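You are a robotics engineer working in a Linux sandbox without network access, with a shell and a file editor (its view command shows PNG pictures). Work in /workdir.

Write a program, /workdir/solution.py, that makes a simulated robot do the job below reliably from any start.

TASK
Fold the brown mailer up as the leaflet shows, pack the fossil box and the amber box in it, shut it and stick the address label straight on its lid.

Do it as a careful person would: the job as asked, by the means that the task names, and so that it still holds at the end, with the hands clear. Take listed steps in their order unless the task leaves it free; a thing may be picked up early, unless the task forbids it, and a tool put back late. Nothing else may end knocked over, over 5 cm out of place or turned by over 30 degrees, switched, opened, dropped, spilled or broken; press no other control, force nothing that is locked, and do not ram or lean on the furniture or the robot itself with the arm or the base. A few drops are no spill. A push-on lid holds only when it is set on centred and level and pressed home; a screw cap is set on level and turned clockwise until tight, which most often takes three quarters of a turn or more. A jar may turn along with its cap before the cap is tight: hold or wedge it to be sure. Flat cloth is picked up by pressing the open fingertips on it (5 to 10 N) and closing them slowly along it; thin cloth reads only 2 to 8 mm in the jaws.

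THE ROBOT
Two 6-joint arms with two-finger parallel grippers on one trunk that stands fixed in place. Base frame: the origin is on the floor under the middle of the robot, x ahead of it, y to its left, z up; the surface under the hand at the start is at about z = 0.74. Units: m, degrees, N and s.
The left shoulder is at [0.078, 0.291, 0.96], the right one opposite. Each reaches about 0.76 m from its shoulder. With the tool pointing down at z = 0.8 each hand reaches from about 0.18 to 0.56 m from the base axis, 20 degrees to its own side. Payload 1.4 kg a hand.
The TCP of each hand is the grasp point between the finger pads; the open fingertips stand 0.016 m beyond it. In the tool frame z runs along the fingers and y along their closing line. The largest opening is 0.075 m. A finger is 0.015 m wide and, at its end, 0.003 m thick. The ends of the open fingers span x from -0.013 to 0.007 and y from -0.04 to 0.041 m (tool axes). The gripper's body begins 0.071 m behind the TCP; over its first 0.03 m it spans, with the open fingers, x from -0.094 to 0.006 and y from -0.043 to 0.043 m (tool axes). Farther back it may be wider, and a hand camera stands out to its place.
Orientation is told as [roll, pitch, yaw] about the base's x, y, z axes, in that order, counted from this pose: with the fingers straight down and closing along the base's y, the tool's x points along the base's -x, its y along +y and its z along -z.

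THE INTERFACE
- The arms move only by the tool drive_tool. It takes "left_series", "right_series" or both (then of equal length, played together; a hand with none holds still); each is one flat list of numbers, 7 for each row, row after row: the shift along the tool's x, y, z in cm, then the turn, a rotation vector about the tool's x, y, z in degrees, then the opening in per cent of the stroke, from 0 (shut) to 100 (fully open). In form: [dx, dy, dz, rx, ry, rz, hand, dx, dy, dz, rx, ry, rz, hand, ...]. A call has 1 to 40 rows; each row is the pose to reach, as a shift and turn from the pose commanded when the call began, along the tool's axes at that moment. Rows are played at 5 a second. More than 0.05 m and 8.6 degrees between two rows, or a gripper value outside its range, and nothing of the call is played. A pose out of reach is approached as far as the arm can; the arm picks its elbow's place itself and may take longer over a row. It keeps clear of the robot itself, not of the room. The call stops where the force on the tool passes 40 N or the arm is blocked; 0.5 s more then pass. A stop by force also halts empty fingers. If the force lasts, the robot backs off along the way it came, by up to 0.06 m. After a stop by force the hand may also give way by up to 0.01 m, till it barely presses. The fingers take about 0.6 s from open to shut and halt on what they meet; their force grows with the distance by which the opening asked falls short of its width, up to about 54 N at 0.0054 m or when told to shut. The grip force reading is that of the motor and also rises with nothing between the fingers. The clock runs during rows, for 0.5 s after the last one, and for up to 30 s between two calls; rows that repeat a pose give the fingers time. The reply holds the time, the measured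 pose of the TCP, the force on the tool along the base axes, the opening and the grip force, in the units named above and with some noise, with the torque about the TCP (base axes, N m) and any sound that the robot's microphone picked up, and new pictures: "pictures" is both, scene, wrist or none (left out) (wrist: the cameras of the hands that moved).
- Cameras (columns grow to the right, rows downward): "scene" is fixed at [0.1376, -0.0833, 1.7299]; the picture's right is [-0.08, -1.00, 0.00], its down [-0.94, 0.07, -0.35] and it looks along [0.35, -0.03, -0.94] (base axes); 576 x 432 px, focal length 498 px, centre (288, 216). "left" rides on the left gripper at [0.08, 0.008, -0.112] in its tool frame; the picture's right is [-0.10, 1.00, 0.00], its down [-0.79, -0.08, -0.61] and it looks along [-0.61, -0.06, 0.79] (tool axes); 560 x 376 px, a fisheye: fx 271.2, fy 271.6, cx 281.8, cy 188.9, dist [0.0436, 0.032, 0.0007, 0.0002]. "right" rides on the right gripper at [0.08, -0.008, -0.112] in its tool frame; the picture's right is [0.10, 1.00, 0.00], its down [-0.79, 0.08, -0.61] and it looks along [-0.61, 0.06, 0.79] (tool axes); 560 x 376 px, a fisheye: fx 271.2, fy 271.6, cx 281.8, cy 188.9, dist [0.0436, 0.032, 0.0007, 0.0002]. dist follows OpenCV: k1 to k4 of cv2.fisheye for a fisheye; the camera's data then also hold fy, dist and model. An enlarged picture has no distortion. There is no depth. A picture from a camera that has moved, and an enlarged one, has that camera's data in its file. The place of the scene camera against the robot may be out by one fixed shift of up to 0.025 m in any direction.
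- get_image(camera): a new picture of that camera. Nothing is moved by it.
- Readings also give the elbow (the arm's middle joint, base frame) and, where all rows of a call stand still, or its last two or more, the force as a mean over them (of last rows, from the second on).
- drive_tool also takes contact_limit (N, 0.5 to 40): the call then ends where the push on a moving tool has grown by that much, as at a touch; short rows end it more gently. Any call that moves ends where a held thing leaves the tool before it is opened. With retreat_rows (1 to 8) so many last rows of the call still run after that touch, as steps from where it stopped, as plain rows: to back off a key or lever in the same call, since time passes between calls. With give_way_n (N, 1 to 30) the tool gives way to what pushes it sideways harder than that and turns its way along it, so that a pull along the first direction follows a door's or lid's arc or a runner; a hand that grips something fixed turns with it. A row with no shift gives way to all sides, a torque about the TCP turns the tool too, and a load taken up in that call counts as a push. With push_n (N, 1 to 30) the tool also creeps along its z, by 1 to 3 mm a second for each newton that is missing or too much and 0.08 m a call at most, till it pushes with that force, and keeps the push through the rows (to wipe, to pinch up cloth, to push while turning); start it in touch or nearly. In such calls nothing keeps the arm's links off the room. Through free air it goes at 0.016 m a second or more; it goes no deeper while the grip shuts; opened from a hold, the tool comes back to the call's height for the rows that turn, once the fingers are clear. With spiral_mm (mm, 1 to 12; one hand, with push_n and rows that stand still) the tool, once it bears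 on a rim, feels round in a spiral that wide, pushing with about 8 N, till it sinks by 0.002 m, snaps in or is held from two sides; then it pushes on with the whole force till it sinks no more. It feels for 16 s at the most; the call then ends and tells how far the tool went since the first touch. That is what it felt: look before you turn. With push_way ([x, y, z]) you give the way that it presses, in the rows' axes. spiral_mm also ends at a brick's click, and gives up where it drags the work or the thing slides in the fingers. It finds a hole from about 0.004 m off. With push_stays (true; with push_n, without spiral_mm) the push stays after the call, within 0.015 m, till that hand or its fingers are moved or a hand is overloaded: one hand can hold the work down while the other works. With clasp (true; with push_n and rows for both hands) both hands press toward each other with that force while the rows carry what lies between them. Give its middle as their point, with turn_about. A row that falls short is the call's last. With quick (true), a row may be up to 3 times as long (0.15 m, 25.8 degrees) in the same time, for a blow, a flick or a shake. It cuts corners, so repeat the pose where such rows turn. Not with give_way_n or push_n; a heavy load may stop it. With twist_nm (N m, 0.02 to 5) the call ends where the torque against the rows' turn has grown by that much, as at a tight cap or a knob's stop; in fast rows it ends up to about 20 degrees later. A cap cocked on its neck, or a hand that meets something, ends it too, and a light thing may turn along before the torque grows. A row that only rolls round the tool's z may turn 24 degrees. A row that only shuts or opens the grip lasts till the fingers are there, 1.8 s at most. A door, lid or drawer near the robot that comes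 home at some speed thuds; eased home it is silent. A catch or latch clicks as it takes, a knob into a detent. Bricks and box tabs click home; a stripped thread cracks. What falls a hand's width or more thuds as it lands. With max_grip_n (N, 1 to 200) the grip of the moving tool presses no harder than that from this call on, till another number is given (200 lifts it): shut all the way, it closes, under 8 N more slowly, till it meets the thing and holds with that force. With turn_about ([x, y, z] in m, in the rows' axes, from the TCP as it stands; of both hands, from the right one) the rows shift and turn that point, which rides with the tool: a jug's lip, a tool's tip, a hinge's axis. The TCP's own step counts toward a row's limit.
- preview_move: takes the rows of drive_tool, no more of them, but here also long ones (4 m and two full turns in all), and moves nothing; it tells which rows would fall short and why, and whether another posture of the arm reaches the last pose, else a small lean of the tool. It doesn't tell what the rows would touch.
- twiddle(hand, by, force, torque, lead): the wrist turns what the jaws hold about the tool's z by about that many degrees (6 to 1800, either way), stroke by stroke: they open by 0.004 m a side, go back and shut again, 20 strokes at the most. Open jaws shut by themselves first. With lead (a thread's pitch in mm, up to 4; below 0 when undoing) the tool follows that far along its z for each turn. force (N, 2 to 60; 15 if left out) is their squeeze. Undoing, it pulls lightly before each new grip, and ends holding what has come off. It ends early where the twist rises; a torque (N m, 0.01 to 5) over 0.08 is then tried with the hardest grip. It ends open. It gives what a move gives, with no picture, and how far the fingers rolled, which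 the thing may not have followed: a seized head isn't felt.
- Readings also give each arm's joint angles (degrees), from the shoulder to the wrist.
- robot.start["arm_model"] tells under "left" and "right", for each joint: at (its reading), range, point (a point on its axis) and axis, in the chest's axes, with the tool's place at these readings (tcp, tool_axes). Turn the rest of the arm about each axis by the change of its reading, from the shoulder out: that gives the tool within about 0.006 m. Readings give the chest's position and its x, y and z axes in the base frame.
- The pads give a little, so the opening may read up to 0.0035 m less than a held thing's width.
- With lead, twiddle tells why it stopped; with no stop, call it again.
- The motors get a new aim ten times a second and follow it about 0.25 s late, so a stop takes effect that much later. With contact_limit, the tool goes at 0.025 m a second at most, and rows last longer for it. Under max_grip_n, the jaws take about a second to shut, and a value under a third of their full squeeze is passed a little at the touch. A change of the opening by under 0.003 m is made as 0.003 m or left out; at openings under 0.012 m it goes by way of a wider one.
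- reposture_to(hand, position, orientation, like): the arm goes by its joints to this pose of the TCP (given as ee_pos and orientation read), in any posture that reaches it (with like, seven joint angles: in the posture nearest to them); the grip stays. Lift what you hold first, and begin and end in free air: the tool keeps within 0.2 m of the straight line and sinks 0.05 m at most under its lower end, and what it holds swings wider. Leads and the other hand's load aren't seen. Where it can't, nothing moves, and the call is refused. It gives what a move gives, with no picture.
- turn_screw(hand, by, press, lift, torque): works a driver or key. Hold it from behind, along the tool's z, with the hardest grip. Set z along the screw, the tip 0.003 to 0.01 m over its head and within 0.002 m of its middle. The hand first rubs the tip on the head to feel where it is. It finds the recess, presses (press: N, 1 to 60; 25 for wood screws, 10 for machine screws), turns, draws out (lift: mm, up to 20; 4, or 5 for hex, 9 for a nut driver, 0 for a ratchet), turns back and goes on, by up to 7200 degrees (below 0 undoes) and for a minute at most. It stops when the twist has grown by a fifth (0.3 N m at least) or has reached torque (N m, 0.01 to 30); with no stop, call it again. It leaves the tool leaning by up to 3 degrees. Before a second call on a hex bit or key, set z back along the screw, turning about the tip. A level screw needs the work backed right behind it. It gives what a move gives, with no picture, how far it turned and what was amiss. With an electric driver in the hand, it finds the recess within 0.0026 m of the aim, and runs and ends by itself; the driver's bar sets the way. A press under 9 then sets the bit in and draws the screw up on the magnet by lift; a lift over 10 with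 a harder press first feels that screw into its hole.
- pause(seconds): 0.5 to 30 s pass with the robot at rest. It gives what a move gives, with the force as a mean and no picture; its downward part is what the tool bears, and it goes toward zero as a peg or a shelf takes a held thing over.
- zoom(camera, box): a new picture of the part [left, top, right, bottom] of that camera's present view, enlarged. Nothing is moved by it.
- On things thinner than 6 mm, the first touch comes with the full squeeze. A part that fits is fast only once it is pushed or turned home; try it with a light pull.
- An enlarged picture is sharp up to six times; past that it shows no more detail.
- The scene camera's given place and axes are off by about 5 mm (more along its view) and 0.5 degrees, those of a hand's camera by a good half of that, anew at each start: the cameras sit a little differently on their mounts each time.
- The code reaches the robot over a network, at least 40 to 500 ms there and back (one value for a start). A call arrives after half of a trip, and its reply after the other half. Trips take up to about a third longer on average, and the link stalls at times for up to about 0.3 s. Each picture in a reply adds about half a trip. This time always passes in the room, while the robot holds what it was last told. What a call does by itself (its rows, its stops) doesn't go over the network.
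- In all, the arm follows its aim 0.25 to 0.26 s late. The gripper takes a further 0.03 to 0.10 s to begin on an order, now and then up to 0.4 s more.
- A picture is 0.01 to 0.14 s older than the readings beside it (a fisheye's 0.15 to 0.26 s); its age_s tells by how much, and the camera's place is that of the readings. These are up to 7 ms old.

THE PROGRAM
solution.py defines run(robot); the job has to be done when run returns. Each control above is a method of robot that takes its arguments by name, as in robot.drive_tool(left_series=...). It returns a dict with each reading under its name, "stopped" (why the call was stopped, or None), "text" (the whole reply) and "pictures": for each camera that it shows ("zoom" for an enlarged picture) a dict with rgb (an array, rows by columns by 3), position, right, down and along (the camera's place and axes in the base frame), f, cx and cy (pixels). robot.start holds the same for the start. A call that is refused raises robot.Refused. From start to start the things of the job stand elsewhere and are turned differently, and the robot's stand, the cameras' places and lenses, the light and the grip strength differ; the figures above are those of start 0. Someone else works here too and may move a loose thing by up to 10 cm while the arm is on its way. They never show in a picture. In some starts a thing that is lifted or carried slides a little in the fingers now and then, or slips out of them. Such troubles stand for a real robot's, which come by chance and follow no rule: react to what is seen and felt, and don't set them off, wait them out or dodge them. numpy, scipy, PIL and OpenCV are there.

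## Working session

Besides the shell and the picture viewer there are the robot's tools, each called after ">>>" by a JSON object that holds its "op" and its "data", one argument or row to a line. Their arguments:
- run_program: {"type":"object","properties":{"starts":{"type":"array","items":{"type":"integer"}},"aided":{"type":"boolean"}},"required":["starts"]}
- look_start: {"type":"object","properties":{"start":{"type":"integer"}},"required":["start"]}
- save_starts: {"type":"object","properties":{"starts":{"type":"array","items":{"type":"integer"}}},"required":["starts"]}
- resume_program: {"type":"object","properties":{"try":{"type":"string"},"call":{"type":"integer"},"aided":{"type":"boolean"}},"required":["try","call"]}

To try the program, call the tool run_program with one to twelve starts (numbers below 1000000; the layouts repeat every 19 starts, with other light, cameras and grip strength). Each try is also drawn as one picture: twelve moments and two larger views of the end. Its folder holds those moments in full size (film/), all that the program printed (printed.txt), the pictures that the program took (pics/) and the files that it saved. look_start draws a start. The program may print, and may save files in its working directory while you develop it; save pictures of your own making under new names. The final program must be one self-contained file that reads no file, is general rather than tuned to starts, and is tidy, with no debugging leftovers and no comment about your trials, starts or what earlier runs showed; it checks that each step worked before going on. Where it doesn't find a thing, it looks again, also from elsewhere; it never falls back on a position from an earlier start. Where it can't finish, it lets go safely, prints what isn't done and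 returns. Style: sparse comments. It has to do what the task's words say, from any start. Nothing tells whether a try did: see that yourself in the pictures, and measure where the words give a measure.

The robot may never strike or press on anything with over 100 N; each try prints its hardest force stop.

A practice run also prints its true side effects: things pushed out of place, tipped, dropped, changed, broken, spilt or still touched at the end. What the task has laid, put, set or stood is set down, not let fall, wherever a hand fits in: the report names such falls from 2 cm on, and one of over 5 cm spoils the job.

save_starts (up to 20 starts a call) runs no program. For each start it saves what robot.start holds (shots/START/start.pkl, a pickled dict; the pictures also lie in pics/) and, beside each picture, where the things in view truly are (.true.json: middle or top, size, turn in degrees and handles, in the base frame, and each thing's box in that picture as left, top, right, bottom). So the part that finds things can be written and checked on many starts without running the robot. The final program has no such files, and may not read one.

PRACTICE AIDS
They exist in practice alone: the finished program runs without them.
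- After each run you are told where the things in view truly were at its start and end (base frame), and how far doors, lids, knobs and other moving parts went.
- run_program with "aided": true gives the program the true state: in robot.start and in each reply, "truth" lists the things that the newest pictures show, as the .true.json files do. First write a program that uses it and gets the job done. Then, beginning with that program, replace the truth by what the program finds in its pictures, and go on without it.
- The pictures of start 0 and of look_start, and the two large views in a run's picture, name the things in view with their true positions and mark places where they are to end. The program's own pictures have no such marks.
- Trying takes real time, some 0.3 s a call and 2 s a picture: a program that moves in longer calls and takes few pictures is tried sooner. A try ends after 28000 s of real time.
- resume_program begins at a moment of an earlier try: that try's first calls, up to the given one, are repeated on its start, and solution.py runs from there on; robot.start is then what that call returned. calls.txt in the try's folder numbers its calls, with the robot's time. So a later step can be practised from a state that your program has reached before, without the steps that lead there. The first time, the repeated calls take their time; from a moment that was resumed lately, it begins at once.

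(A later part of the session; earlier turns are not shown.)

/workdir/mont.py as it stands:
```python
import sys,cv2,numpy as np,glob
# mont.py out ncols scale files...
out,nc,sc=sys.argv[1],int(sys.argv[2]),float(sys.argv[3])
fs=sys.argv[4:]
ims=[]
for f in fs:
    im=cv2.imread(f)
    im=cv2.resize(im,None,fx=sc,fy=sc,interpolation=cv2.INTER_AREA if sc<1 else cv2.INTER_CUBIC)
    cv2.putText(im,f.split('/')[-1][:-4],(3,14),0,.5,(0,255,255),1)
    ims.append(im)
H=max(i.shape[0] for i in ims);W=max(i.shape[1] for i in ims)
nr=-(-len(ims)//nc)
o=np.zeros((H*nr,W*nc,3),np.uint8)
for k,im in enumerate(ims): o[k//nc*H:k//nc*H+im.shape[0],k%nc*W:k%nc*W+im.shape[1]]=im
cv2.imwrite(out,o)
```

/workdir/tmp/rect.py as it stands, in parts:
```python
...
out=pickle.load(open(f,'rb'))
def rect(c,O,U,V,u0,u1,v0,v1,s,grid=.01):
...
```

View /workdir/tmp/a.png

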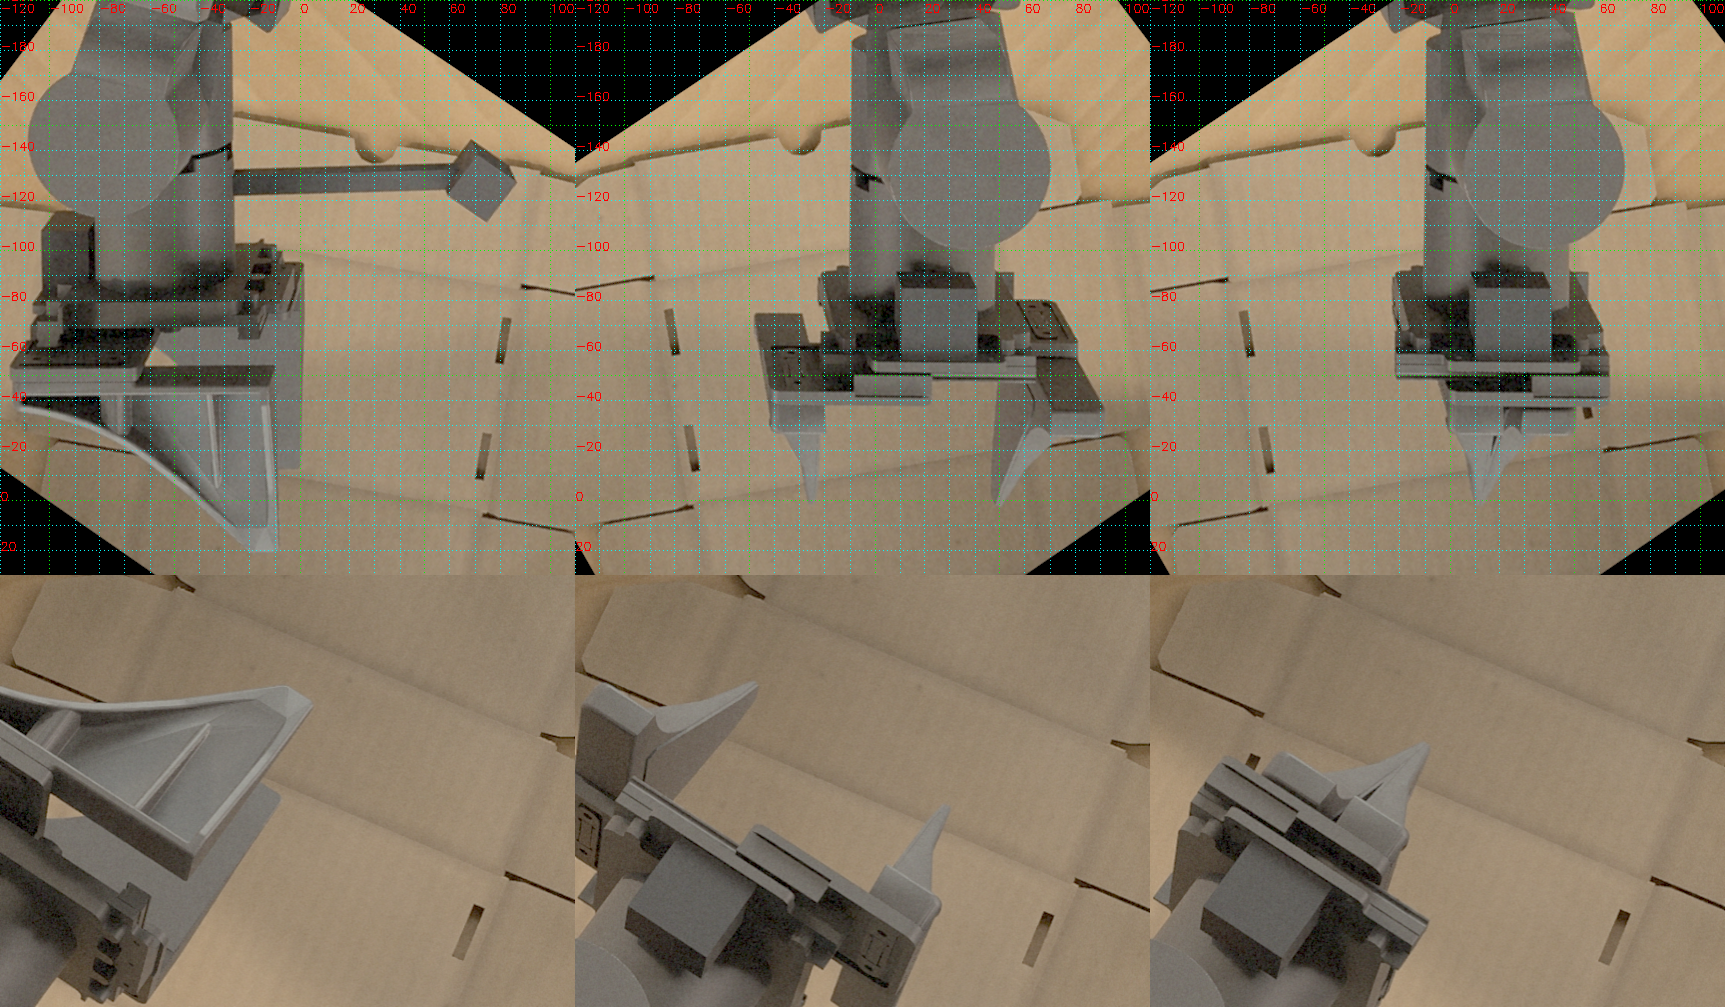

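```bash
cd /workdir; cat > tmp/rect2.py <<'E'
import sys; sys.path.insert(0,'tmp')
from rect import *
a=np.radians(-35);U=np.array([np.cos(a),np.sin(a),0]);V=np.array([-np.sin(a),np.cos(a),0])
O=np.array([.402,.004,.743])
acc=0;w=0
for c in out['blank']:
    c=dict(c)
    im=rect(c,O,V,U,-.23,.23,-.13,.29,.0003,0).astype('f4')
    c['rgb']=np.pad(np.full((420,564,3),255,'u1'),((6,6),(6,6),(0,0)))
    m=(rect(c,O,V,U,-.23,.23,-.13,.29,.0003,0)[:,:,:1]>250).astype('f4')
    acc=acc+im*m;w=w+m
im=acc/np.maximum(w,1)
np.save('tmp/mosaic.npy',im)
im=np.clip((im-80)*2.2,0,255).astype('u1')
s=.0003
for g in range(-23,23):
    x=int((g*.01+.23)/s);im[::6,x]=(255,255,0)
    if g%2==0:cv2.putText(im,str(g*10),(x,12),0,.5,(0,0,255),1)
for g in range(-13,29):
    y=int((g*.01+.13)/s);im[y,::6]=(255,255,0)
    if g%2==0:cv2.putText(im,str(g*10),(0,y),0,.5,(0,0,255),1)
cv2.imwrite('tmp/a.png',im)
E
python3 tmp/rect2.py
```

```text
(no output)
```

View /workdir/tmp/a.png

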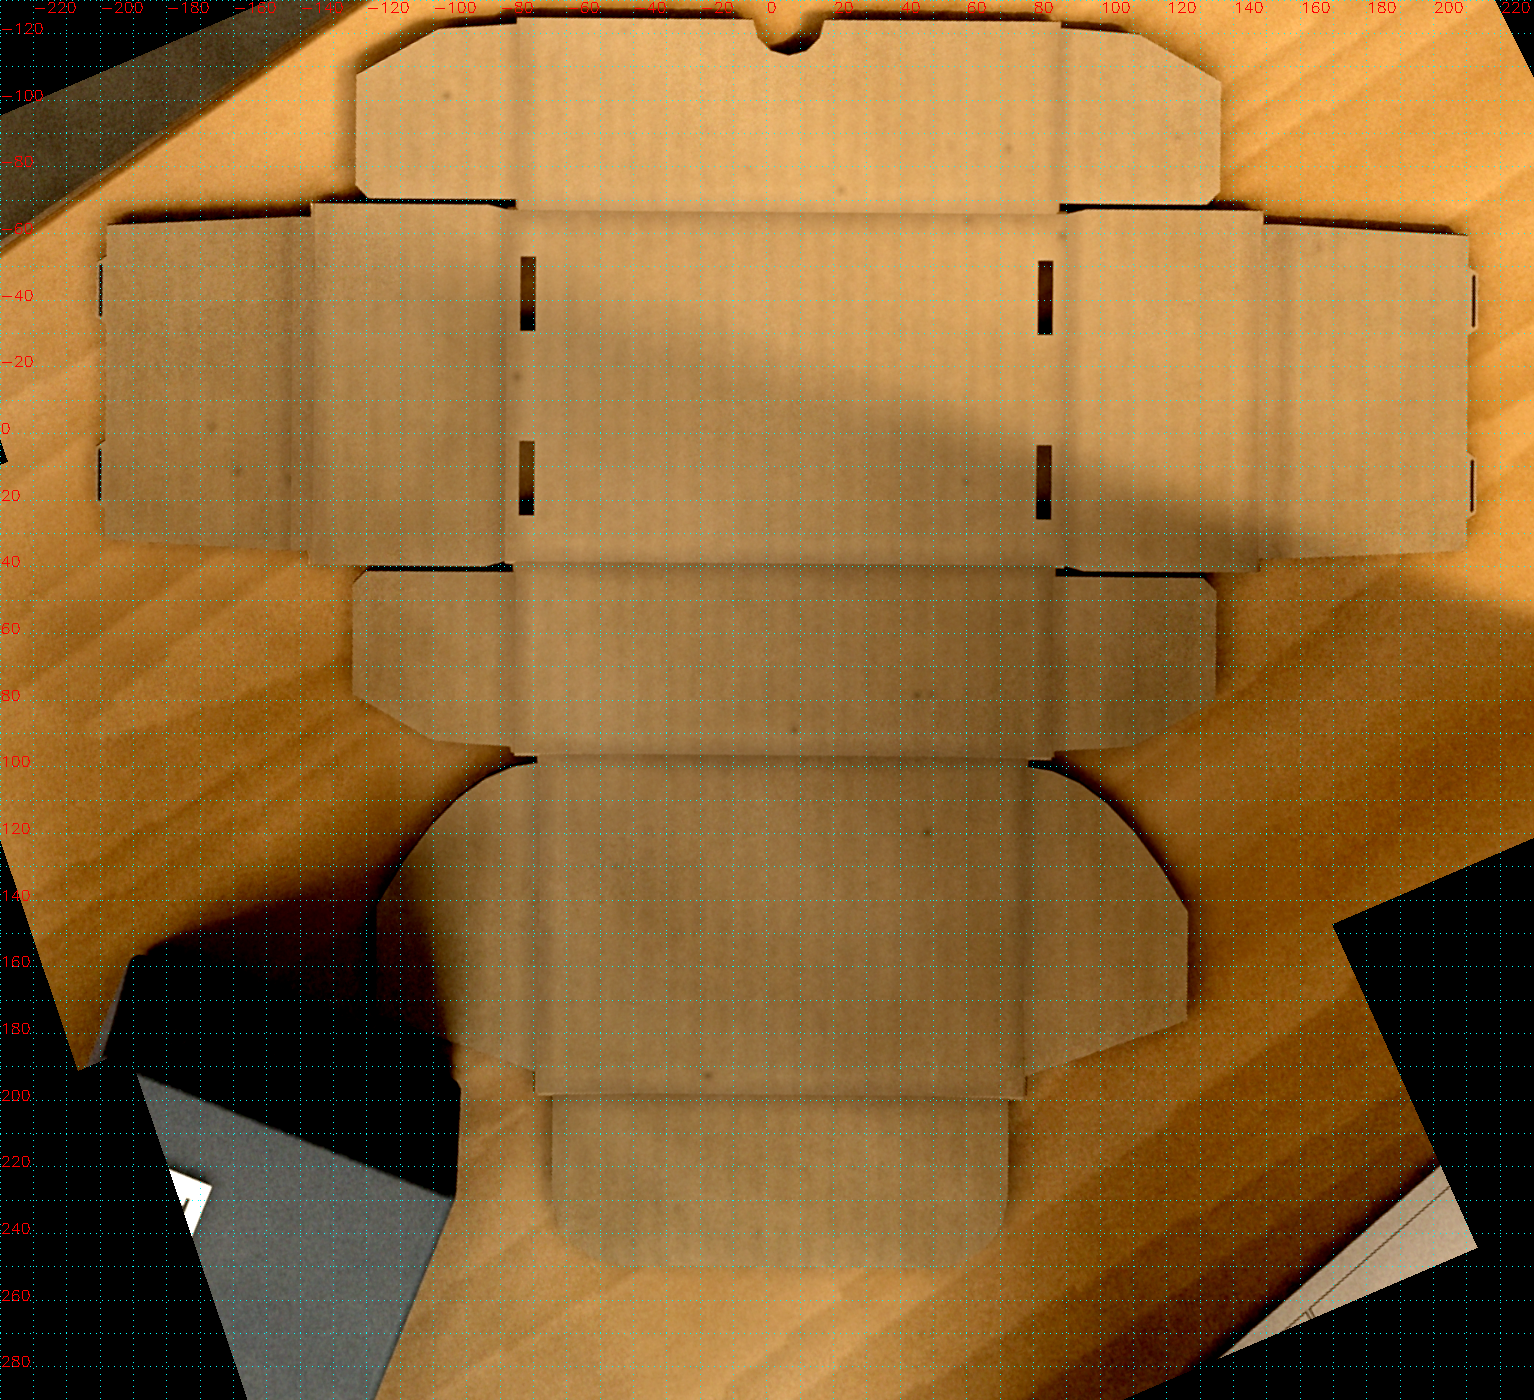

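```bash
cd /workdir
cat > lib1.py <<'E'
import numpy as np, time, pickle, cv2
from scipy.spatial.transform import Rotation as Rot
np.set_printoptions(precision=4,suppress=True,linewidth=200)
R0=np.diag([-1.,1,-1])
rad=np.radians
def rpy2R(o): return Rot.from_euler('xyz',o,degrees=True).as_matrix()@R0
def R2rpy(R): return Rot.from_matrix(R@R0).as_euler('xyz',degrees=True)
def rv(R): return Rot.from_matrix(R).as_rotvec()
def Rv(v): return Rot.from_rotvec(v).as_matrix()
def Rx(a): return Rv([rad(a),0,0])
def Ry(a): return Rv([0,rad(a),0])
def Rz(a): return Rv([0,0,rad(a)])
def ori(yaw,pitch=0,roll=0): return Rz(yaw)@Rx(roll)@Ry(-pitch)@R0
class Kin:
    def __init__(s,m,chest=(0,0,.96)):
        k=[0,1,3,4,5,6]
        s.at=np.radians(m['at'])[k]; s.lim=np.radians(m['range'])[k]
        s.pt=np.array(m['point'])[k]+chest; s.ax=np.array(m['axis'])[k]; s.ax/=np.linalg.norm(s.ax,axis=1)[:,None]
        s.p=np.array(m['tcp'])+chest; U,_,V=np.linalg.svd(np.array(m['tool_axes']).T); s.R=U@V
    def fk(s,q,full=False):
        R=np.eye(3);t=np.zeros(3);P=[];A=[]
        Rs=Rot.from_rotvec(s.ax*(q-s.at)[:,None]).as_matrix()
        for i in range(6):
            P.append(R@s.pt[i]+t);A.append(R@s.ax[i])
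            t=t+R@(s.pt[i]-Rs[i]@s.pt[i]);R=R@Rs[i]
        p=R@s.p+t;R=R@s.R
        if not full: return p,R
        P=np.array(P);A=np.array(A)
        return p,R,np.vstack([np.cross(A,p-P).T,A.T]),P
    def ik(s,p,R,q=None):
        q=s.at.copy() if q is None else q.copy()
        for it in range(60):
            p0,R0_,J,_=s.fk(q,True)
            e=np.r_[p-p0,rv(R@R0_.T)*.2];J[3:]*=.2
            if np.abs(e).max()<1e-5:break
            d=np.linalg.solve(J.T@J+1e-5*np.eye(6),J.T@e); q+=d*min(1,.4/np.abs(d).max())
        return q,np.linalg.norm(e),np.degrees(np.minimum(q-s.lim[:,0],s.lim[:,1]-q))
def tipoff(g,side): return np.array([-.002,side*(g*.000375+.001),.016])
def proj(c,P):
    d=np.array(P)-c['position']; z=d@c['along']
    return np.array([c['cx']+c['f']*(d@c['right'])/z,c['cy']+c['f']*(d@c['down'])/z])
class B:
    def __init__(s,robot):
        s.r=robot; s.last=robot.start; s.log=open('log.txt','w'); s.rec=[]
        s.cmd={h:(np.array(s.last[h+'_ee_pos']),rpy2R(s.last[h+'_orientation'])) for h in('left','right')}
        s.g={h:100. for h in s.cmd}
        s.K={h:Kin(s.last['arm_model'][h]) for h in s.cmd}
        s.sc=s.last['pictures']['scene']; s.T={}; s.truth(s.last)
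        m=s.T['brown mailer']; s.Mp=np.array([*m['centre'][:2],.74]); s.MR=Rz(m['yaw']+90)
    def p(s,*a): print(*a,file=s.log,flush=True)
    def truth(s,r):
        t=r.get('truth',[]); t=t['things'] if isinstance(t,dict) else t
        s.now={x['name']:x for x in t}; s.T.update(s.now)
    def angles(s):
        m=s.now.get('brown mailer',{})
        s.p('   t',s.last['clock'],m.get('centre'),m.get('yaw'),m.get('tilt'),{k[13:]:x['now'] for k,x in s.now.items() if abs(x.get('now',0))>.5})
    def pose(s,h): return np.array(s.last[h+'_ee_pos']),rpy2R(s.last[h+'_orientation'])
    def W(s,p,R,g,side=0):
        R=s.MR@R; return (s.Mp+s.MR@(np.array(p)/1000.)-R@tipoff(g,side),R,g)
    def zoom(s,P=(0,0,30),w=200):
        u=proj(s.sc,s.Mp+s.MR@np.array(P)/1000); u=np.clip(u,[w/2,w*3/8],[576-w/2,432-w*3/8])
        r=s.r.zoom(camera='scene',box=[float(u[0]-w/2),float(u[1]-w*3/8),float(u[0]+w/2),float(u[1]+w*3/8)]); s.truth(r); s.angles(); return r
    def go(s,step=0.03,hold=0,side=0,left=None,right=None,tag='',**kw):
        T={h:(t if isinstance(t,list) else [t]) for h,t in(('left',left),('right',right)) if t is not None}
        rows={h:[] for h in T}; cur={h:(*s.cmd[h],s.g[h]) for h in T}
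        for k in range(len(next(iter(T.values())))):
            n=1
            for h in T:
                p,R,g=T[h][k]
                n=max(n,int(np.ceil(np.linalg.norm(p-cur[h][0])/step)),int(np.ceil(np.degrees(np.linalg.norm(rv(cur[h][1].T@R)))/7)))
            for h in T:
                p,R,g=T[h][k]; p0,Ra,g0=cur[h]; w=rv(Ra.T@R)
                rows[h]+=[(p0+(p-p0)*i/n,Ra@Rv(w*i/n),g0+(g-g0)*i/n) for i in range(1,n+1)]; cur[h]=T[h][k]
        for h in T: rows[h]+=rows[h][-1:]*hold
        N=len(rows[h])
        for h in T:
            q=rad(np.array(s.last[h+'_joint angles'])[[0,1,3,4,5,6]])
            for p,R,g in rows[h]:
                q,e,m=s.K[h].ik(p,R,q)
                if e>1e-3 or m.min()<1: s.p('!!IK',h,tag,p,np.degrees(q).round(),e); break
        for i in range(0,N,40):
            a={}
            for h in T:
                p0,Rc=s.cmd[h]
                a[h+'_series']=[float(x) for p,R,g in rows[h][i:i+40] for x in(*(Rc.T@(p-p0)*100),*np.degrees(rv(Rc.T@R)),np.clip(g,0,100))]
                p,R,g=rows[h][i:i+40][-1]; s.cmd[h]=(p,R); s.g[h]=g
            s.last=s.r.drive_tool(**a,**kw)
        for h in T:
            p,R=s.pose(h); tip=s.MR.T@(p+R@tipoff(s.g[h],side)-s.Mp)*1000; ct=s.MR.T@(s.cmd[h][0]+s.cmd[h][1]@tipoff(s.g[h],side)-s.Mp)*1000
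            s.p(tag,h[0],'t',s.last['clock'],'cmd',ct.round(1),'tip',tip.round(1),'rot',np.degrees(s.MR.T@rv(R@s.cmd[h][1].T)).round(1),'F',(s.MR.T@s.last[h+'_force']).round(1),'w',s.last[h+'_gripper_width'],s.last['stopped'] or '')
        ex=[l for l in s.last['text'].split('\n') if not l.startswith(('left_','right_','clock','chest','left joints','right joints','truth'))]
        if ex: s.p('   TEXT',str(ex)[:400])
        if 'pictures' in kw: s.truth(s.last); s.angles()
        return s.last
E
cat lib1.py > solution.py; cat >> solution.py <<'E'
def run(robot):
    b=B(robot); W=b.W
    RL=ori(-80,35); RR=ori(90,10,-25)
    b.go(left=W([20,200,180],ori(-30,10),0),right=W([-130,-120,150],ori(45,0),100))
    b.go(left=W([30,60,60],RL,0),right=W([-135,-50,50],RR,100,1))
    for z in(20,10,5,0,-5,-10): b.go(left=W([30,60,z],RL,0),step=.01)
    b.zoom()
    for z in(20,10,5,0,-4,-8): b.go(right=W([-130,-50,z],RR,100,1),step=.01,side=1)
    b.zoom((-100,-50,0),100)
    for x in(-120,-115,-110,-105): b.go(right=W([x,-50,-6],RR,100,1),step=.003,side=1)
    b.zoom((-100,-50,0),100); robot.get_image(camera='right')
    for a in(10,20,30,45):
        b.go(right=W([-54-50*np.cos(rad(a)),-50,50*np.sin(rad(a))],RR,100,1),step=.003,side=1,pictures='wrist')
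    b.zoom()
    b.go(right=W([-130,-50,30],RR,100,1),step=.01,side=1,pictures='wrist')
    robot.pause(seconds=10); b.zoom()
E
```

```text
(no output)
```

>>> {"op": "run_program", "data": {
  "starts": [15],
  "aided": true
}}

```text
start 15: the program ran to its end; ended at 39 s after 30 calls; force stops 0; side effects: swap box is still touched; picture: runs/006_start15/film.png
truly, at the start (base frame, m): brown mailer middle [0.359, -0.015, 0.741], turned -81.0 degrees; fossil box middle [0.484, 0.263, 0.753], turned -87.0 degrees; brown mailer inside top [0.363, -0.015, 0.743], turned -81.0 degrees; amber box middle [0.388, 0.258, 0.753], turned -87.0 degrees; address label middle [0.444, -0.408, 0.815], turned -64.0 degrees; brown mailer right front ear middle [0.295, -0.133, 0.741], turned to -0.0 degrees (shut 90.0, open 0.0); brown mailer left inner wall middle [0.33, 0.163, 0.741], turned to 0.0 degrees (shut 90.0, open 0.0); brown mailer right outer wall middle [0.378, -0.129, 0.741], turned to -0.0 degrees (shut 90.0, open 0.0); brown mailer left wall top middle [0.335, 0.131, 0.741], turned to 0.0 degrees (shut 90.0, open 0.0); brown mailer right wall top middle [0.383, -0.162, 0.741], turned to 0.0 degrees (shut 90.0, open 0.0); brown mailer left outer wall middle [0.341, 0.099, 0.741], turned to -0.0 degrees (shut 90.0, open 0.0); brown mailer front wall middle [0.277, -0.028, 0.741], turned to 0.0 degrees (shut 90.0, open 0.0); brown mailer right inner wall middle [0.388, -0.194, 0.741], turned to 0.0 degrees (shut 90.0, open 0.0); swap tray middle [0.436, 0.26, 0.746], turned -87.0 degrees; brown mailer left back ear middle [0.423, 0.103, 0.741], turned to 0.0 degrees (shut 90.0, open 0.0); brown mailer right back ear middle [0.457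, -0.107, 0.741], turned to 0.0 degrees (shut 90.0, open 0.0)
truly, at the end (base frame, m): brown mailer middle [0.362, -0.019, 0.741], turned -81.0 degrees; fossil box middle [0.484, 0.263, 0.753], turned -87.0 degrees; brown mailer inside top [0.366, -0.019, 0.743], turned -81.0 degrees; amber box middle [0.388, 0.258, 0.753], turned -87.0 degrees; address label middle [0.444, -0.408, 0.815], turned -64.0 degrees; brown mailer left outer wall middle [0.345, 0.095, 0.742], turned to 0.0 degrees (shut 90.0, open 0.0); brown mailer left back ear middle [0.427, 0.098, 0.742], turned to 0.0 degrees (shut 90.0, open 0.0); brown mailer left wall top middle [0.34, 0.127, 0.742], turned to -0.0 degrees (shut 90.0, open 0.0); brown mailer back wall middle [0.445, -0.007, 0.741], turned to 0.0 degrees (shut 90.0, open 0.0); brown mailer left inner wall middle [0.335, 0.159, 0.742], turned to -0.0 degrees (shut 90.0, open 0.0); brown mailer right front ear middle [0.298, -0.137, 0.742], turned to 0.0 degrees (shut 90.0, open 0.0); brown mailer left front ear middle [0.265, 0.073, 0.742], turned to 0.0 degrees (shut 90.0, open 0.0); brown mailer front wall middle [0.28, -0.032, 0.742], turned to 0.0 degrees (shut 90.0, open 0.0); brown mailer left lid wing middle [0.512, 0.101, 0.742], turned to 0.0 degrees (shut 90.0, open 0.0); brown mailer right outer wall middle [0.38, -0.134, 0.742], turned to 0.0 degrees (shut 90.0, open 0.0); brown mailer lid middle [0.526, 0.006, 0.741], turned to -0.0 degrees (shut 90.0, open 0.0)
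truly, parts that move: brown mailer right front ear turns from 90 (shut) to 0 (open) degrees: -0 at the start, -0 to -0 on the way, 0 at the end; brown mailer left inner wall turns from 90 (shut) to 0 (open) degrees: 0 at the start, 0 to 0 on the way, -0 at the end; brown mailer right outer wall turns from 90 (shut) to 0 (open) degrees: -0 at the start, -0 to -0 on the way, 0 at the end; brown mailer left wall top turns from 90 (shut) to 0 (open) degrees: 0 at the start, 0 to 0 on the way, -0 at the end; brown mailer right wall top turns from 90 (shut) to 0 (open) degrees: 0 at the start, 0 to 0 on the way, -0 at the end; brown mailer left outer wall turns from 90 (shut) to 0 (open) degrees: -0 at the start, -0 to -0 on the way, 0 at the end; brown mailer front wall turns from 90 (shut) to 0 (open) degrees: 0 at the start, 0 to 0 on the way, 0 at the end; brown mailer right inner wall turns from 90 (shut) to 0 (open) degrees: 0 at the start, 0 to 0 on the way, 0 at the end
```

```bash
cd /workdir; cat > last.sh <<'E'
# last.sh ncols scale : log + montage of the newest run
d=$(ls -d runs/* | tail -1); echo $d; cat $d/log.txt
python3 mont.py tmp/a.png ${1:-3} ${2:-1} $(ls $d/pics/*.png | grep -v /000_ | tail -${3:-12})
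E
bash last.sh
```

```text
runs/006_start15
 l t 2.2 cmd [ 20. 200. 180.] tip [ 20.5 200.8 178.8] rot [0.3 0.7 1. ] F [ 0.6 -1.1  1. ] w 0.0 
 r t 2.2 cmd [-130. -120.  150.] tip [-129.2 -122.4  147.3] rot [-0.4  0.4 -0.8] F [1.2 0.7 0.5] w 0.075 
 l t 4.5 cmd [30. 60. 60.] tip [35.  60.2 65.4] rot [ 0.  -0.6  0.9] F [ 0.8 -0.3  1.2] w 0.0 
 r t 4.5 cmd [-100.1  -50.    66.3] tip [-100.5  -49.    71.1] rot [ 0.6  0.6 -1.4] F [0.  0.2 1.1] w 0.075 
 l t 6.1 cmd [30. 60. 20.] tip [34.3 59.2 24.3] rot [ 0.  -0.6  0.7] F [-0.3  0.4  0.7] w 0.0 
 l t 7.1 cmd [30. 60. 10.] tip [34.7 60.  14.7] rot [ 0.1 -0.6  0.6] F [ 0.5 -0.6  1. ] w 0.0 
 l t 7.9 cmd [30. 60.  5.] tip [33.5 60.7  9.8] rot [ 0.1 -0.6  0.6] F [-1.1 -0.   1.2] w 0.0 
 l t 8.8 cmd [30. 60.  0.] tip [33.1 60.5  5. ] rot [ 0.  -0.7  0.6] F [-0.7  0.   1.9] w 0.0 
 l t 9.6 cmd [30. 60. -5.] tip [34.1 58.7  4.9] rot [-0.4 -0.9  0.5] F [-0.7  0.5  3.4] w 0.0 
 l t 10.4 cmd [ 30.  60. -10.] tip [36.3 55.3  4.8] rot [-1.2 -1.4  0.2] F [-1.3  1.1  5.8] w 0.0 
   t 10.4 [0.362, -0.019, 0.741] -81.0 0 {}
 r t 11.4 cmd [-130.  -50.   20.] tip [-135.9  -48.4   52.6] rot [ 0.5  0.7 -1.4] F [ 0.4 -0.5  0.6] w 0.075 
   TEXT ["right hand out of reach, approached as far as the arm can: row 1 (row 1: the arm would meet the robot's body; short by 0.006 m and 0.0 degrees)"]
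 r t 12.2 cmd [-130.  -50.   10.] tip [-135.9  -48.4   52.6] rot [ 0.5  0.7 -1.4] F [0.5 0.3 0.6] w 0.075 
   TEXT ["right hand out of reach, approached as far as the arm can: row 1 (row 1: the arm would meet the robot's body; short by 0.005 m and 0.0 degrees)"]
 r t 13.1 cmd [-130.  -50.    5.] tip [-135.9  -48.5   52.5] rot [ 0.5  0.7 -1.4] F [-0.7  0.1  1.1] w 0.075 
   TEXT ["right hand out of reach, approached as far as the arm can: row 1 (row 1: the arm would meet the robot's body; short by 0.004 m and 0.0 degrees)"]
 r t 13.9 cmd [-130.  -50.    0.] tip [-136.   -48.5   52.5] rot [ 0.5  0.7 -1.4] F [ 0.3 -0.4  0.4] w 0.075 
   TEXT ["right hand out of reach, approached as far as the arm can: row 1 (row 1: the arm would meet the robot's body; short by 0.006 m and 0.0 degrees)"]
 r t 14.7 cmd [-130.  -50.   -4.] tip [-136.   -48.6   52.4] rot [ 0.5  0.7 -1.4] F [-0.5 -0.  -0.5] w 0.075 
   TEXT ["right hand out of reach, approached as far as the arm can: row 1 (row 1: the arm would meet the robot's body; short by 0.004 m and 0.0 degrees)"]
 r t 15.6 cmd [-130.  -50.   -8.] tip [-136.   -48.6   52.4] rot [ 0.5  0.7 -1.3] F [ 0.3 -0.1  0.4] w 0.075 
   TEXT ["right hand out of reach, approached as far as the arm can: row 1 (row 1: the arm would meet the robot's body; short by 0.003 m and 0.0 degrees)"]
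   t 15.6 [0.362, -0.019, 0.741] -81.0 0 {}
 r t 17.2 cmd [-120.  -50.   -6.] tip [-129.   -52.5   50.7] rot [-0.4  0.6 -1.1] F [-1.6 -0.5  0.2] w 0.075 
 r t 18.2 cmd [-115.  -50.   -6.] tip [-124.1  -54.9   50.5] rot [-0.5  0.7 -1. ] F [-1.3  1.2  1.3] w 0.075 
 r t 19.2 cmd [-110.  -50.   -6.] tip [-119.3  -52.9   50.9] rot [-0.4  0.5 -1.1] F [-1.7 -0.6 -0.5] w 0.075 
 r t 20.2 cmd [-105.  -50.   -6.] tip [-113.2  -52.    50.9] rot [-0.3  0.5 -1.1] F [-1.6 -0.1 -0.3] w 0.075 
   t 20.2 [0.362, -0.019, 0.741] -81.0 0 {}
 r t 22.2 cmd [-103.2  -50.     8.7] tip [-112.9  -54.    59.6] rot [-0.5  0.9 -0.9] F [-0.4 -0.2 -0.7] w 0.075 
   t 22.2 [0.362, -0.019, 0.741] -81.0 0 {}
 r t 23.5 cmd [-101.   -50.    17.1] tip [-111.2  -53.6   67.5] rot [-0.6  1.  -0.8] F [ 0.   0.8 -0.3] w 0.075 
   t 23.5 [0.362, -0.019, 0.741] -81.0 0 {}
 r t 24.8 cmd [-97.3 -50.   25. ] tip [-107.4  -53.4   76. ] rot [-0.6  1.  -0.8] F [-0.5  0.1 -0.7] w 0.075 
   t 24.8 [0.362, -0.019, 0.741] -81.0 0 {}
 r t 26.5 cmd [-89.4 -50.   35.4] tip [-99.5 -54.5  86.7] rot [-0.6  1.  -0.9] F [-1.1  1.1 -1.4] w 0.075 
   t 26.5 [0.362, -0.019, 0.741] -81.0 0 {}
   t 26.5 [0.362, -0.019, 0.741] -81.0 0 {}
 r t 28.4 cmd [-130.  -50.   30.] tip [-134.8  -50.    86.5] rot [-0.1  1.  -0.4] F [ 0.7  0.1 -0.2] w 0.075 
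   t 28.4 [0.362, -0.019, 0.741] -81.0 0 {}
   t 28.4 [0.362, -0.019, 0.741] -81.0 0 {}
```

View /workdir/tmp/a.png

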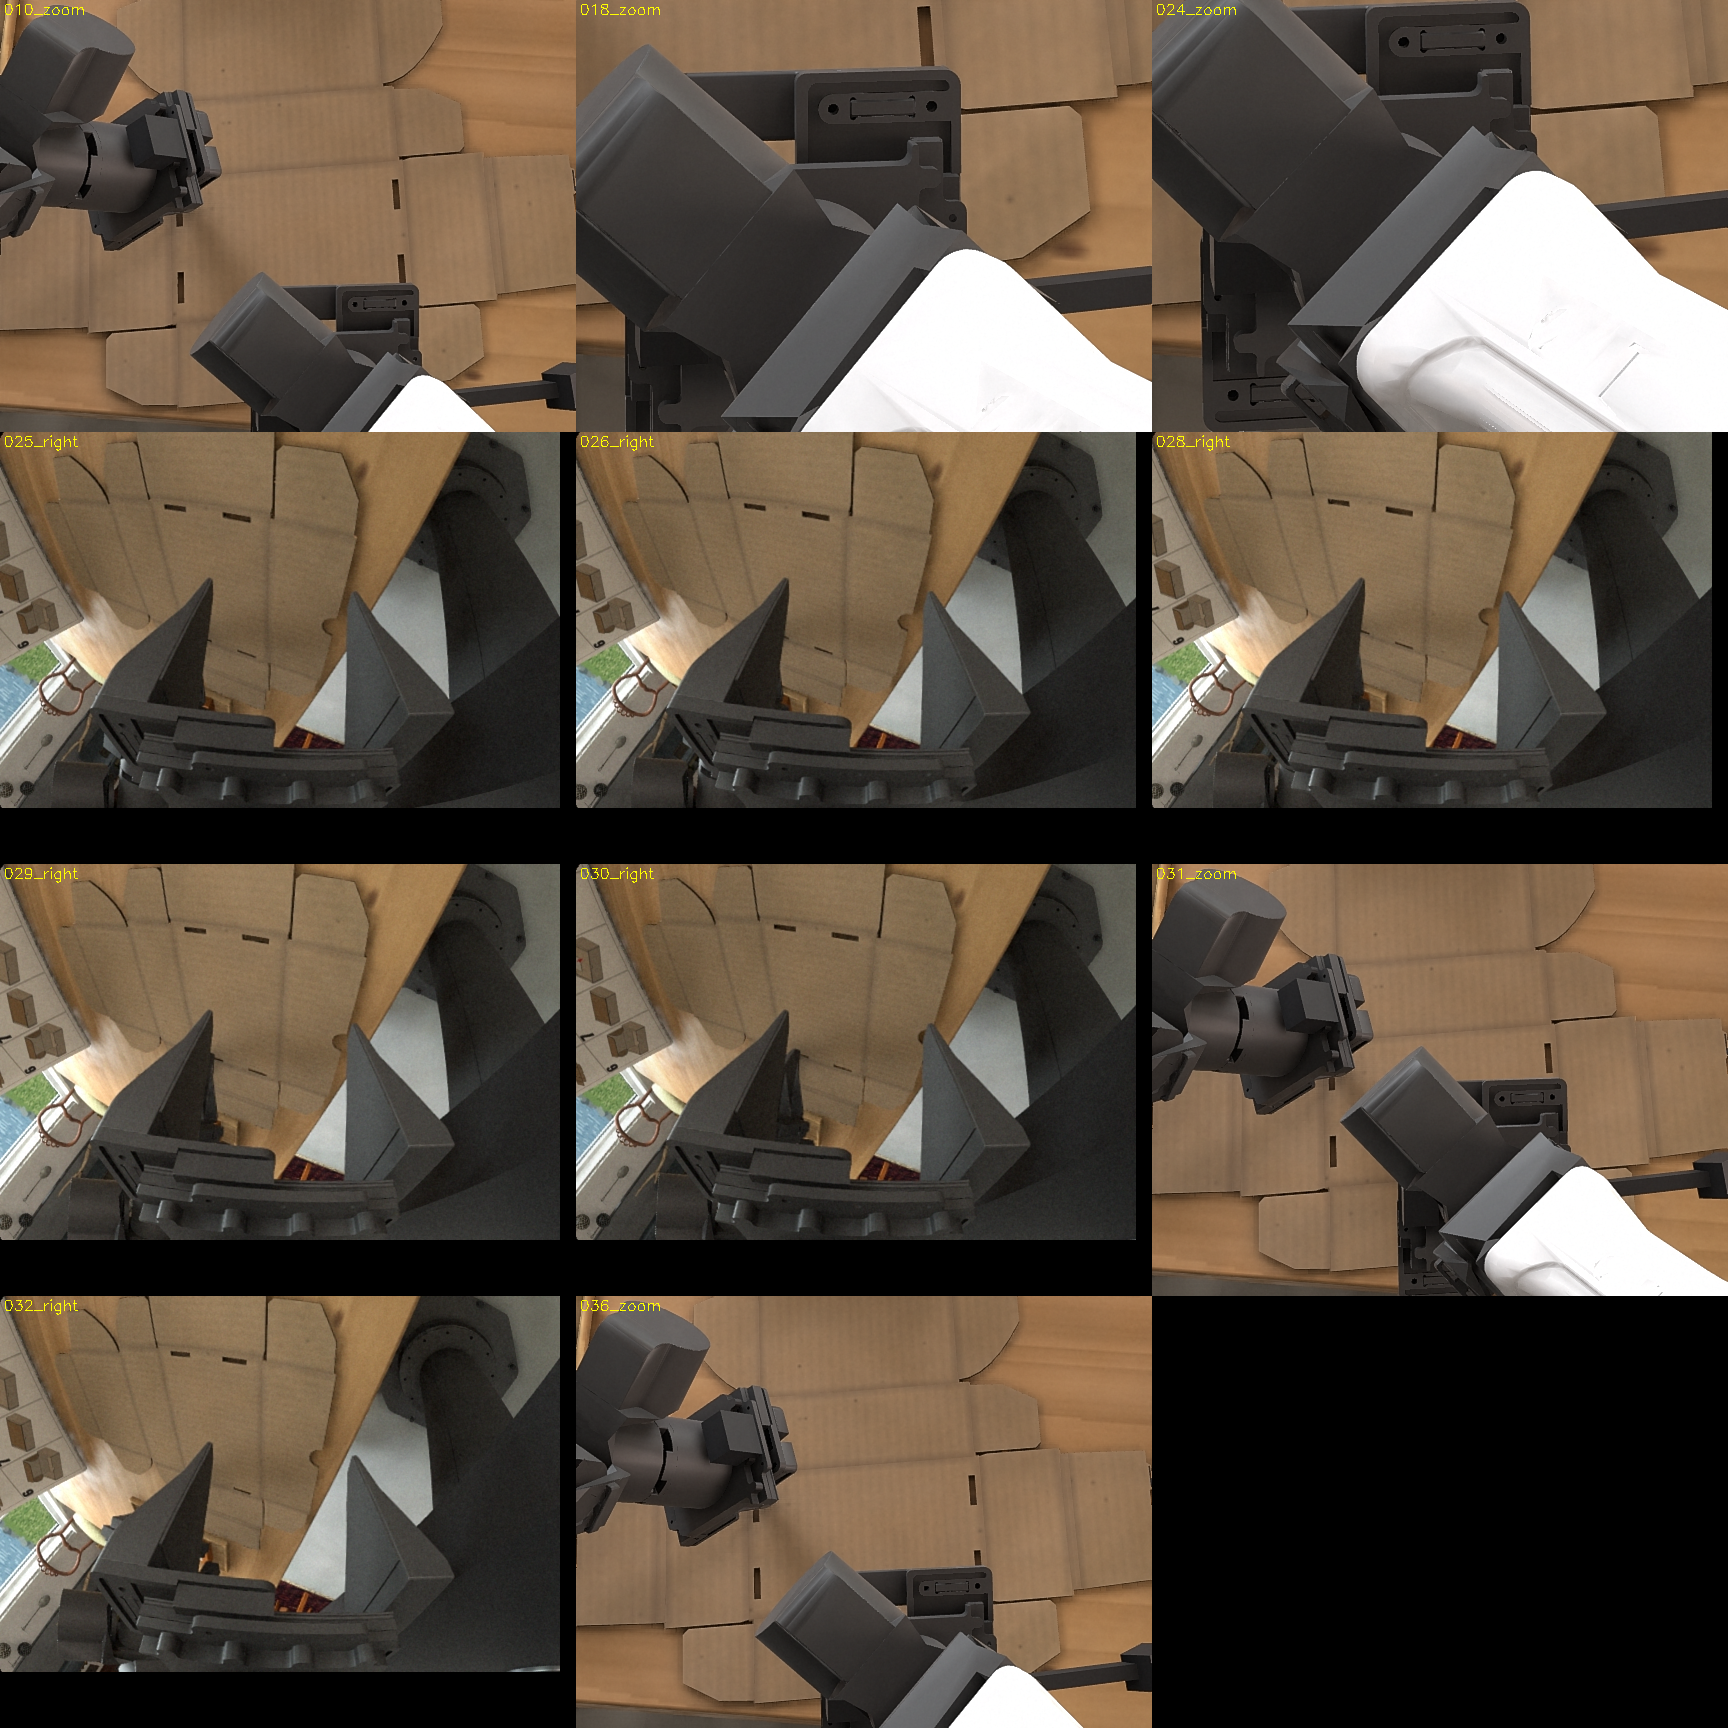

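>>> {"op": "run_program", "data": {
  "starts": [18],
  "aided": true
}}

```text
start 18: the program ran to its end; ended at 39 s after 30 calls; force stops 0; side effects: swap box is still touched; picture: runs/007_start18/film.png
truly, at the start (base frame, m): brown mailer middle [0.463, -0.018, 0.741], turned -79.0 degrees; fossil box middle [0.625, 0.304, 0.753], turned -72.0 degrees; brown mailer inside top [0.467, -0.017, 0.743], turned -79.0 degrees; amber box middle [0.534, 0.275, 0.753], turned -72.0 degrees; address label middle [0.51, -0.305, 0.815], turned -104.0 degrees; brown mailer front wall middle [0.381, -0.034, 0.741], turned to 0.0 degrees (shut 90.0, open 0.0); brown mailer right front ear middle [0.402, -0.138, 0.741], turned to -0.0 degrees (shut 90.0, open 0.0); brown mailer left front ear middle [0.362, 0.071, 0.741], turned to -0.0 degrees (shut 90.0, open 0.0); brown mailer right outer wall middle [0.484, -0.132, 0.741], turned to -0.0 degrees (shut 90.0, open 0.0); brown mailer right wall top middle [0.49, -0.164, 0.741], turned to 0.0 degrees (shut 90.0, open 0.0); brown mailer right inner wall middle [0.497, -0.196, 0.741], turned to 0.0 degrees (shut 90.0, open 0.0); brown mailer left outer wall middle [0.441, 0.095, 0.741], turned to -0.0 degrees (shut 90.0, open 0.0); brown mailer left wall top middle [0.435, 0.128, 0.741], turned to 0.0 degrees (shut 90.0, open 0.0); brown mailer back wall middle [0.545, -0.002, 0.741], turned to -0.0 degrees (shut 90.0, open 0.0); brown mailer right back ear middle [0.563, -0.107, 0.741], turned to 0.0 degrees (shut 90.0, open 0.0); brown mailer left inner wall middle [0.429, 0.159, 0.741], turned to 0.0 degrees (shut 90.0, open 0.0)
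truly, at the end (base frame, m): brown mailer middle [0.465, -0.02, 0.741], turned -79.0 degrees; fossil box middle [0.625, 0.304, 0.753], turned -72.0 degrees; brown mailer inside top [0.469, -0.02, 0.743], turned -79.0 degrees; amber box middle [0.534, 0.275, 0.753], turned -72.0 degrees; address label middle [0.51, -0.305, 0.815], turned -104.0 degrees; brown mailer left outer wall middle [0.444, 0.093, 0.742], turned to 0.0 degrees (shut 90.0, open 0.0); brown mailer left back ear middle [0.527, 0.099, 0.742], turned to 0.0 degrees (shut 90.0, open 0.0); brown mailer right front ear middle [0.404, -0.14, 0.742], turned to -0.0 degrees (shut 90.0, open 0.0); brown mailer left wall top middle [0.438, 0.125, 0.742], turned to -0.0 degrees (shut 90.0, open 0.0); brown mailer front wall middle [0.383, -0.036, 0.742], turned to 0.0 degrees (shut 90.0, open 0.0); brown mailer back wall middle [0.547, -0.005, 0.741], turned to 0.0 degrees (shut 90.0, open 0.0); brown mailer left inner wall middle [0.432, 0.157, 0.742], turned to -0.0 degrees (shut 90.0, open 0.0); brown mailer left front ear middle [0.365, 0.069, 0.742], turned to 0.0 degrees (shut 90.0, open 0.0); brown mailer right outer wall middle [0.486, -0.134, 0.742], turned to -0.0 degrees (shut 90.0, open 0.0); brown mailer left lid wing middle [0.611, 0.104, 0.742], turned to 0.0 degrees (shut 90.0, open 0.0); brown mailer right wall top middle [0.492, -0.166, 0.742], turned to 0.0 degrees (shut 90.0, open 0.0)
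truly, parts that move: brown mailer front wall turns from 90 (shut) to 0 (open) degrees: 0 at the start, 0 to 0 on the way, 0 at the end; brown mailer right front ear turns from 90 (shut) to 0 (open) degrees: -0 at the start, -0 to -0 on the way, -0 at the end; brown mailer left front ear turns from 90 (shut) to 0 (open) degrees: -0 at the start, -0 to -0 on the way, 0 at the end; brown mailer right outer wall turns from 90 (shut) to 0 (open) degrees: -0 at the start, -0 to -0 on the way, -0 at the end; brown mailer right wall top turns from 90 (shut) to 0 (open) degrees: 0 at the start, 0 to 0 on the way, 0 at the end; brown mailer right inner wall turns from 90 (shut) to 0 (open) degrees: 0 at the start, 0 to 0 on the way, 0 at the end; brown mailer left outer wall turns from 90 (shut) to 0 (open) degrees: -0 at the start, -0 to -0 on the way, 0 at the end; brown mailer left wall top turns from 90 (shut) to 0 (open) degrees: 0 at the start, 0 to 0 on the way, -0 at the end
```

```bash
cd /workdir; bash last.sh 3 .8 9
```

```text
runs/007_start18
 l t 3.0 cmd [ 20. 200. 180.] tip [ 19.1 198.4 182.5] rot [-0.6 -0.2 -0.2] F [-1.8  1.2 -1.5] w 0.0 
 r t 3.0 cmd [-130. -120.  150.] tip [-129.1 -116.9  154.8] rot [ 0.5 -0.8 -0.1] F [-0.1  0.2  0.9] w 0.0751 
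 l t 5.2 cmd [30. 60. 60.] tip [33.3 62.2 65.4] rot [ 0.2 -0.5  1. ] F [ 1.5 -0.7  0.4] w 0.0 
 r t 5.2 cmd [-100.1  -50.    66.3] tip [-98.4 -50.5  67.6] rot [ 0.1  0.  -0.7] F [2.  1.  0.2] w 0.0751 
 l t 6.8 cmd [30. 60. 20.] tip [34.5 60.8 28. ] rot [ 0.1 -0.6  1. ] F [-0.4  0.1  0.7] w 0.0 
 l t 7.7 cmd [30. 60. 10.] tip [33.7 61.  17.1] rot [ 0.1 -0.6  0.9] F [0.4 0.5 1.5] w 0.0 
 l t 8.5 cmd [30. 60.  5.] tip [33.7 61.2 11.9] rot [ 0.2 -0.5  0.9] F [ 0.3 -0.3  2.3] w 0.0 
 l t 9.2 cmd [30. 60.  0.] tip [34.8 60.1 11.9] rot [-0.1 -0.8  0.9] F [-0.4  0.7  0.2] w 0.0 
 l t 10.0 cmd [30. 60. -5.] tip [36.5 60.  11.3] rot [-0.4 -1.1  0.8] F [-1.8  3.   5.3] w 0.0 
 l t 10.8 cmd [ 30.  60. -10.] tip [36.  58.2 11.1] rot [-0.6 -1.2  0.7] F [-3.   3.5  7.5] w 0.0 
   t 10.8 [0.465, -0.02, 0.741] -79.0 0 {}
 r t 12.2 cmd [-130.  -50.   20.] tip [-128.2  -48.3   24.7] rot [ 0.2 -0.3 -0.4] F [-0.3  0.3  0.1] w 0.0751 
 r t 13.2 cmd [-130.  -50.   10.] tip [-127.7  -47.7   15.3] rot [ 0.2 -0.3 -0.4] F [-0.8 -0.1  0.5] w 0.0751 
 r t 14.0 cmd [-130.  -50.    5.] tip [-127.3  -47.8    9.6] rot [ 0.2 -0.3 -0.4] F [-0.3 -0.   0.2] w 0.0751 
 r t 14.7 cmd [-130.  -50.    0.] tip [-127.9  -48.2    4.9] rot [ 0.2 -0.3 -0.4] F [0.2 0.3 0.6] w 0.0751 
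 r t 15.5 cmd [-130.  -50.   -4.] tip [-127.7  -48.1    4.4] rot [ 0.2 -0.3 -0.4] F [-2.4  0.4  5.1] w 0.0751 
 r t 16.4 cmd [-130.  -50.   -8.] tip [-127.6  -47.9    3.8] rot [ 0.2 -0.4 -0.4] F [-3.3  0.2  8.8] w 0.0751 
   t 16.4 [0.465, -0.02, 0.741] -79.0 0 {}
 r t 17.8 cmd [-120.  -50.   -6.] tip [-127.   -48.8    3.4] rot [-0.4  0.4 -0.4] F [-6.4  0.5 11. ] w 0.0751 
 r t 18.8 cmd [-115.  -50.   -6.] tip [-126.6  -49.2    3.2] rot [-0.8  1.5 -0.2] F [-7.5  0.4 12.4] w 0.0751 
 r t 19.8 cmd [-110.  -50.   -6.] tip [-126.2  -49.6    2.9] rot [-0.8  2.6 -0.3] F [-7.8  1.6 13.6] w 0.0751 
 r t 20.7 cmd [-105.  -50.   -6.] tip [-126.   -49.7    2.7] rot [-0.9  3.4 -0.2] F [-9.5  1.2 15. ] w 0.0751 
   t 20.7 [0.465, -0.02, 0.741] -79.0 0 {}
 r t 22.5 cmd [-103.2  -50.     8.7] tip [-111.2  -50.1    8.5] rot [ 0.1  1.3 -0.2] F [-1.  -0.4  1.4] w 0.0751 
   t 22.5 [0.465, -0.02, 0.741] -79.0 0 {}
 r t 23.7 cmd [-101.   -50.    17.1] tip [-104.6  -47.7   13. ] rot [0.2 0.4 0. ] F [0.9 1.1 0.2] w 0.0751 
   t 23.7 [0.465, -0.02, 0.741] -79.0 0 {}
 r t 24.9 cmd [-97.3 -50.   25. ] tip [-102.3  -48.5   17. ] rot [-0.1  1.   0. ] F [-0.7  0.2 -1.9] w 0.0751 
   t 24.9 [0.465, -0.02, 0.741] -79.0 0 {}
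 r t 26.5 cmd [-89.4 -50.   35.4] tip [-95.3 -50.2  27.4] rot [-0.4  1.  -0.1] F [-1.   0.9 -1.1] w 0.0751 
   t 26.5 [0.465, -0.02, 0.741] -79.0 0 {}
   t 26.5 [0.465, -0.02, 0.741] -79.0 0 {}
 r t 28.2 cmd [-130.  -50.   30.] tip [-130.9  -52.3   25.4] rot [-0.4  0.9  0.2] F [ 2.2 -0.  -1.1] w 0.0751 
   t 28.2 [0.465, -0.02, 0.741] -79.0 0 {}
   t 28.2 [0.465, -0.02, 0.741] -79.0 0 {}
```

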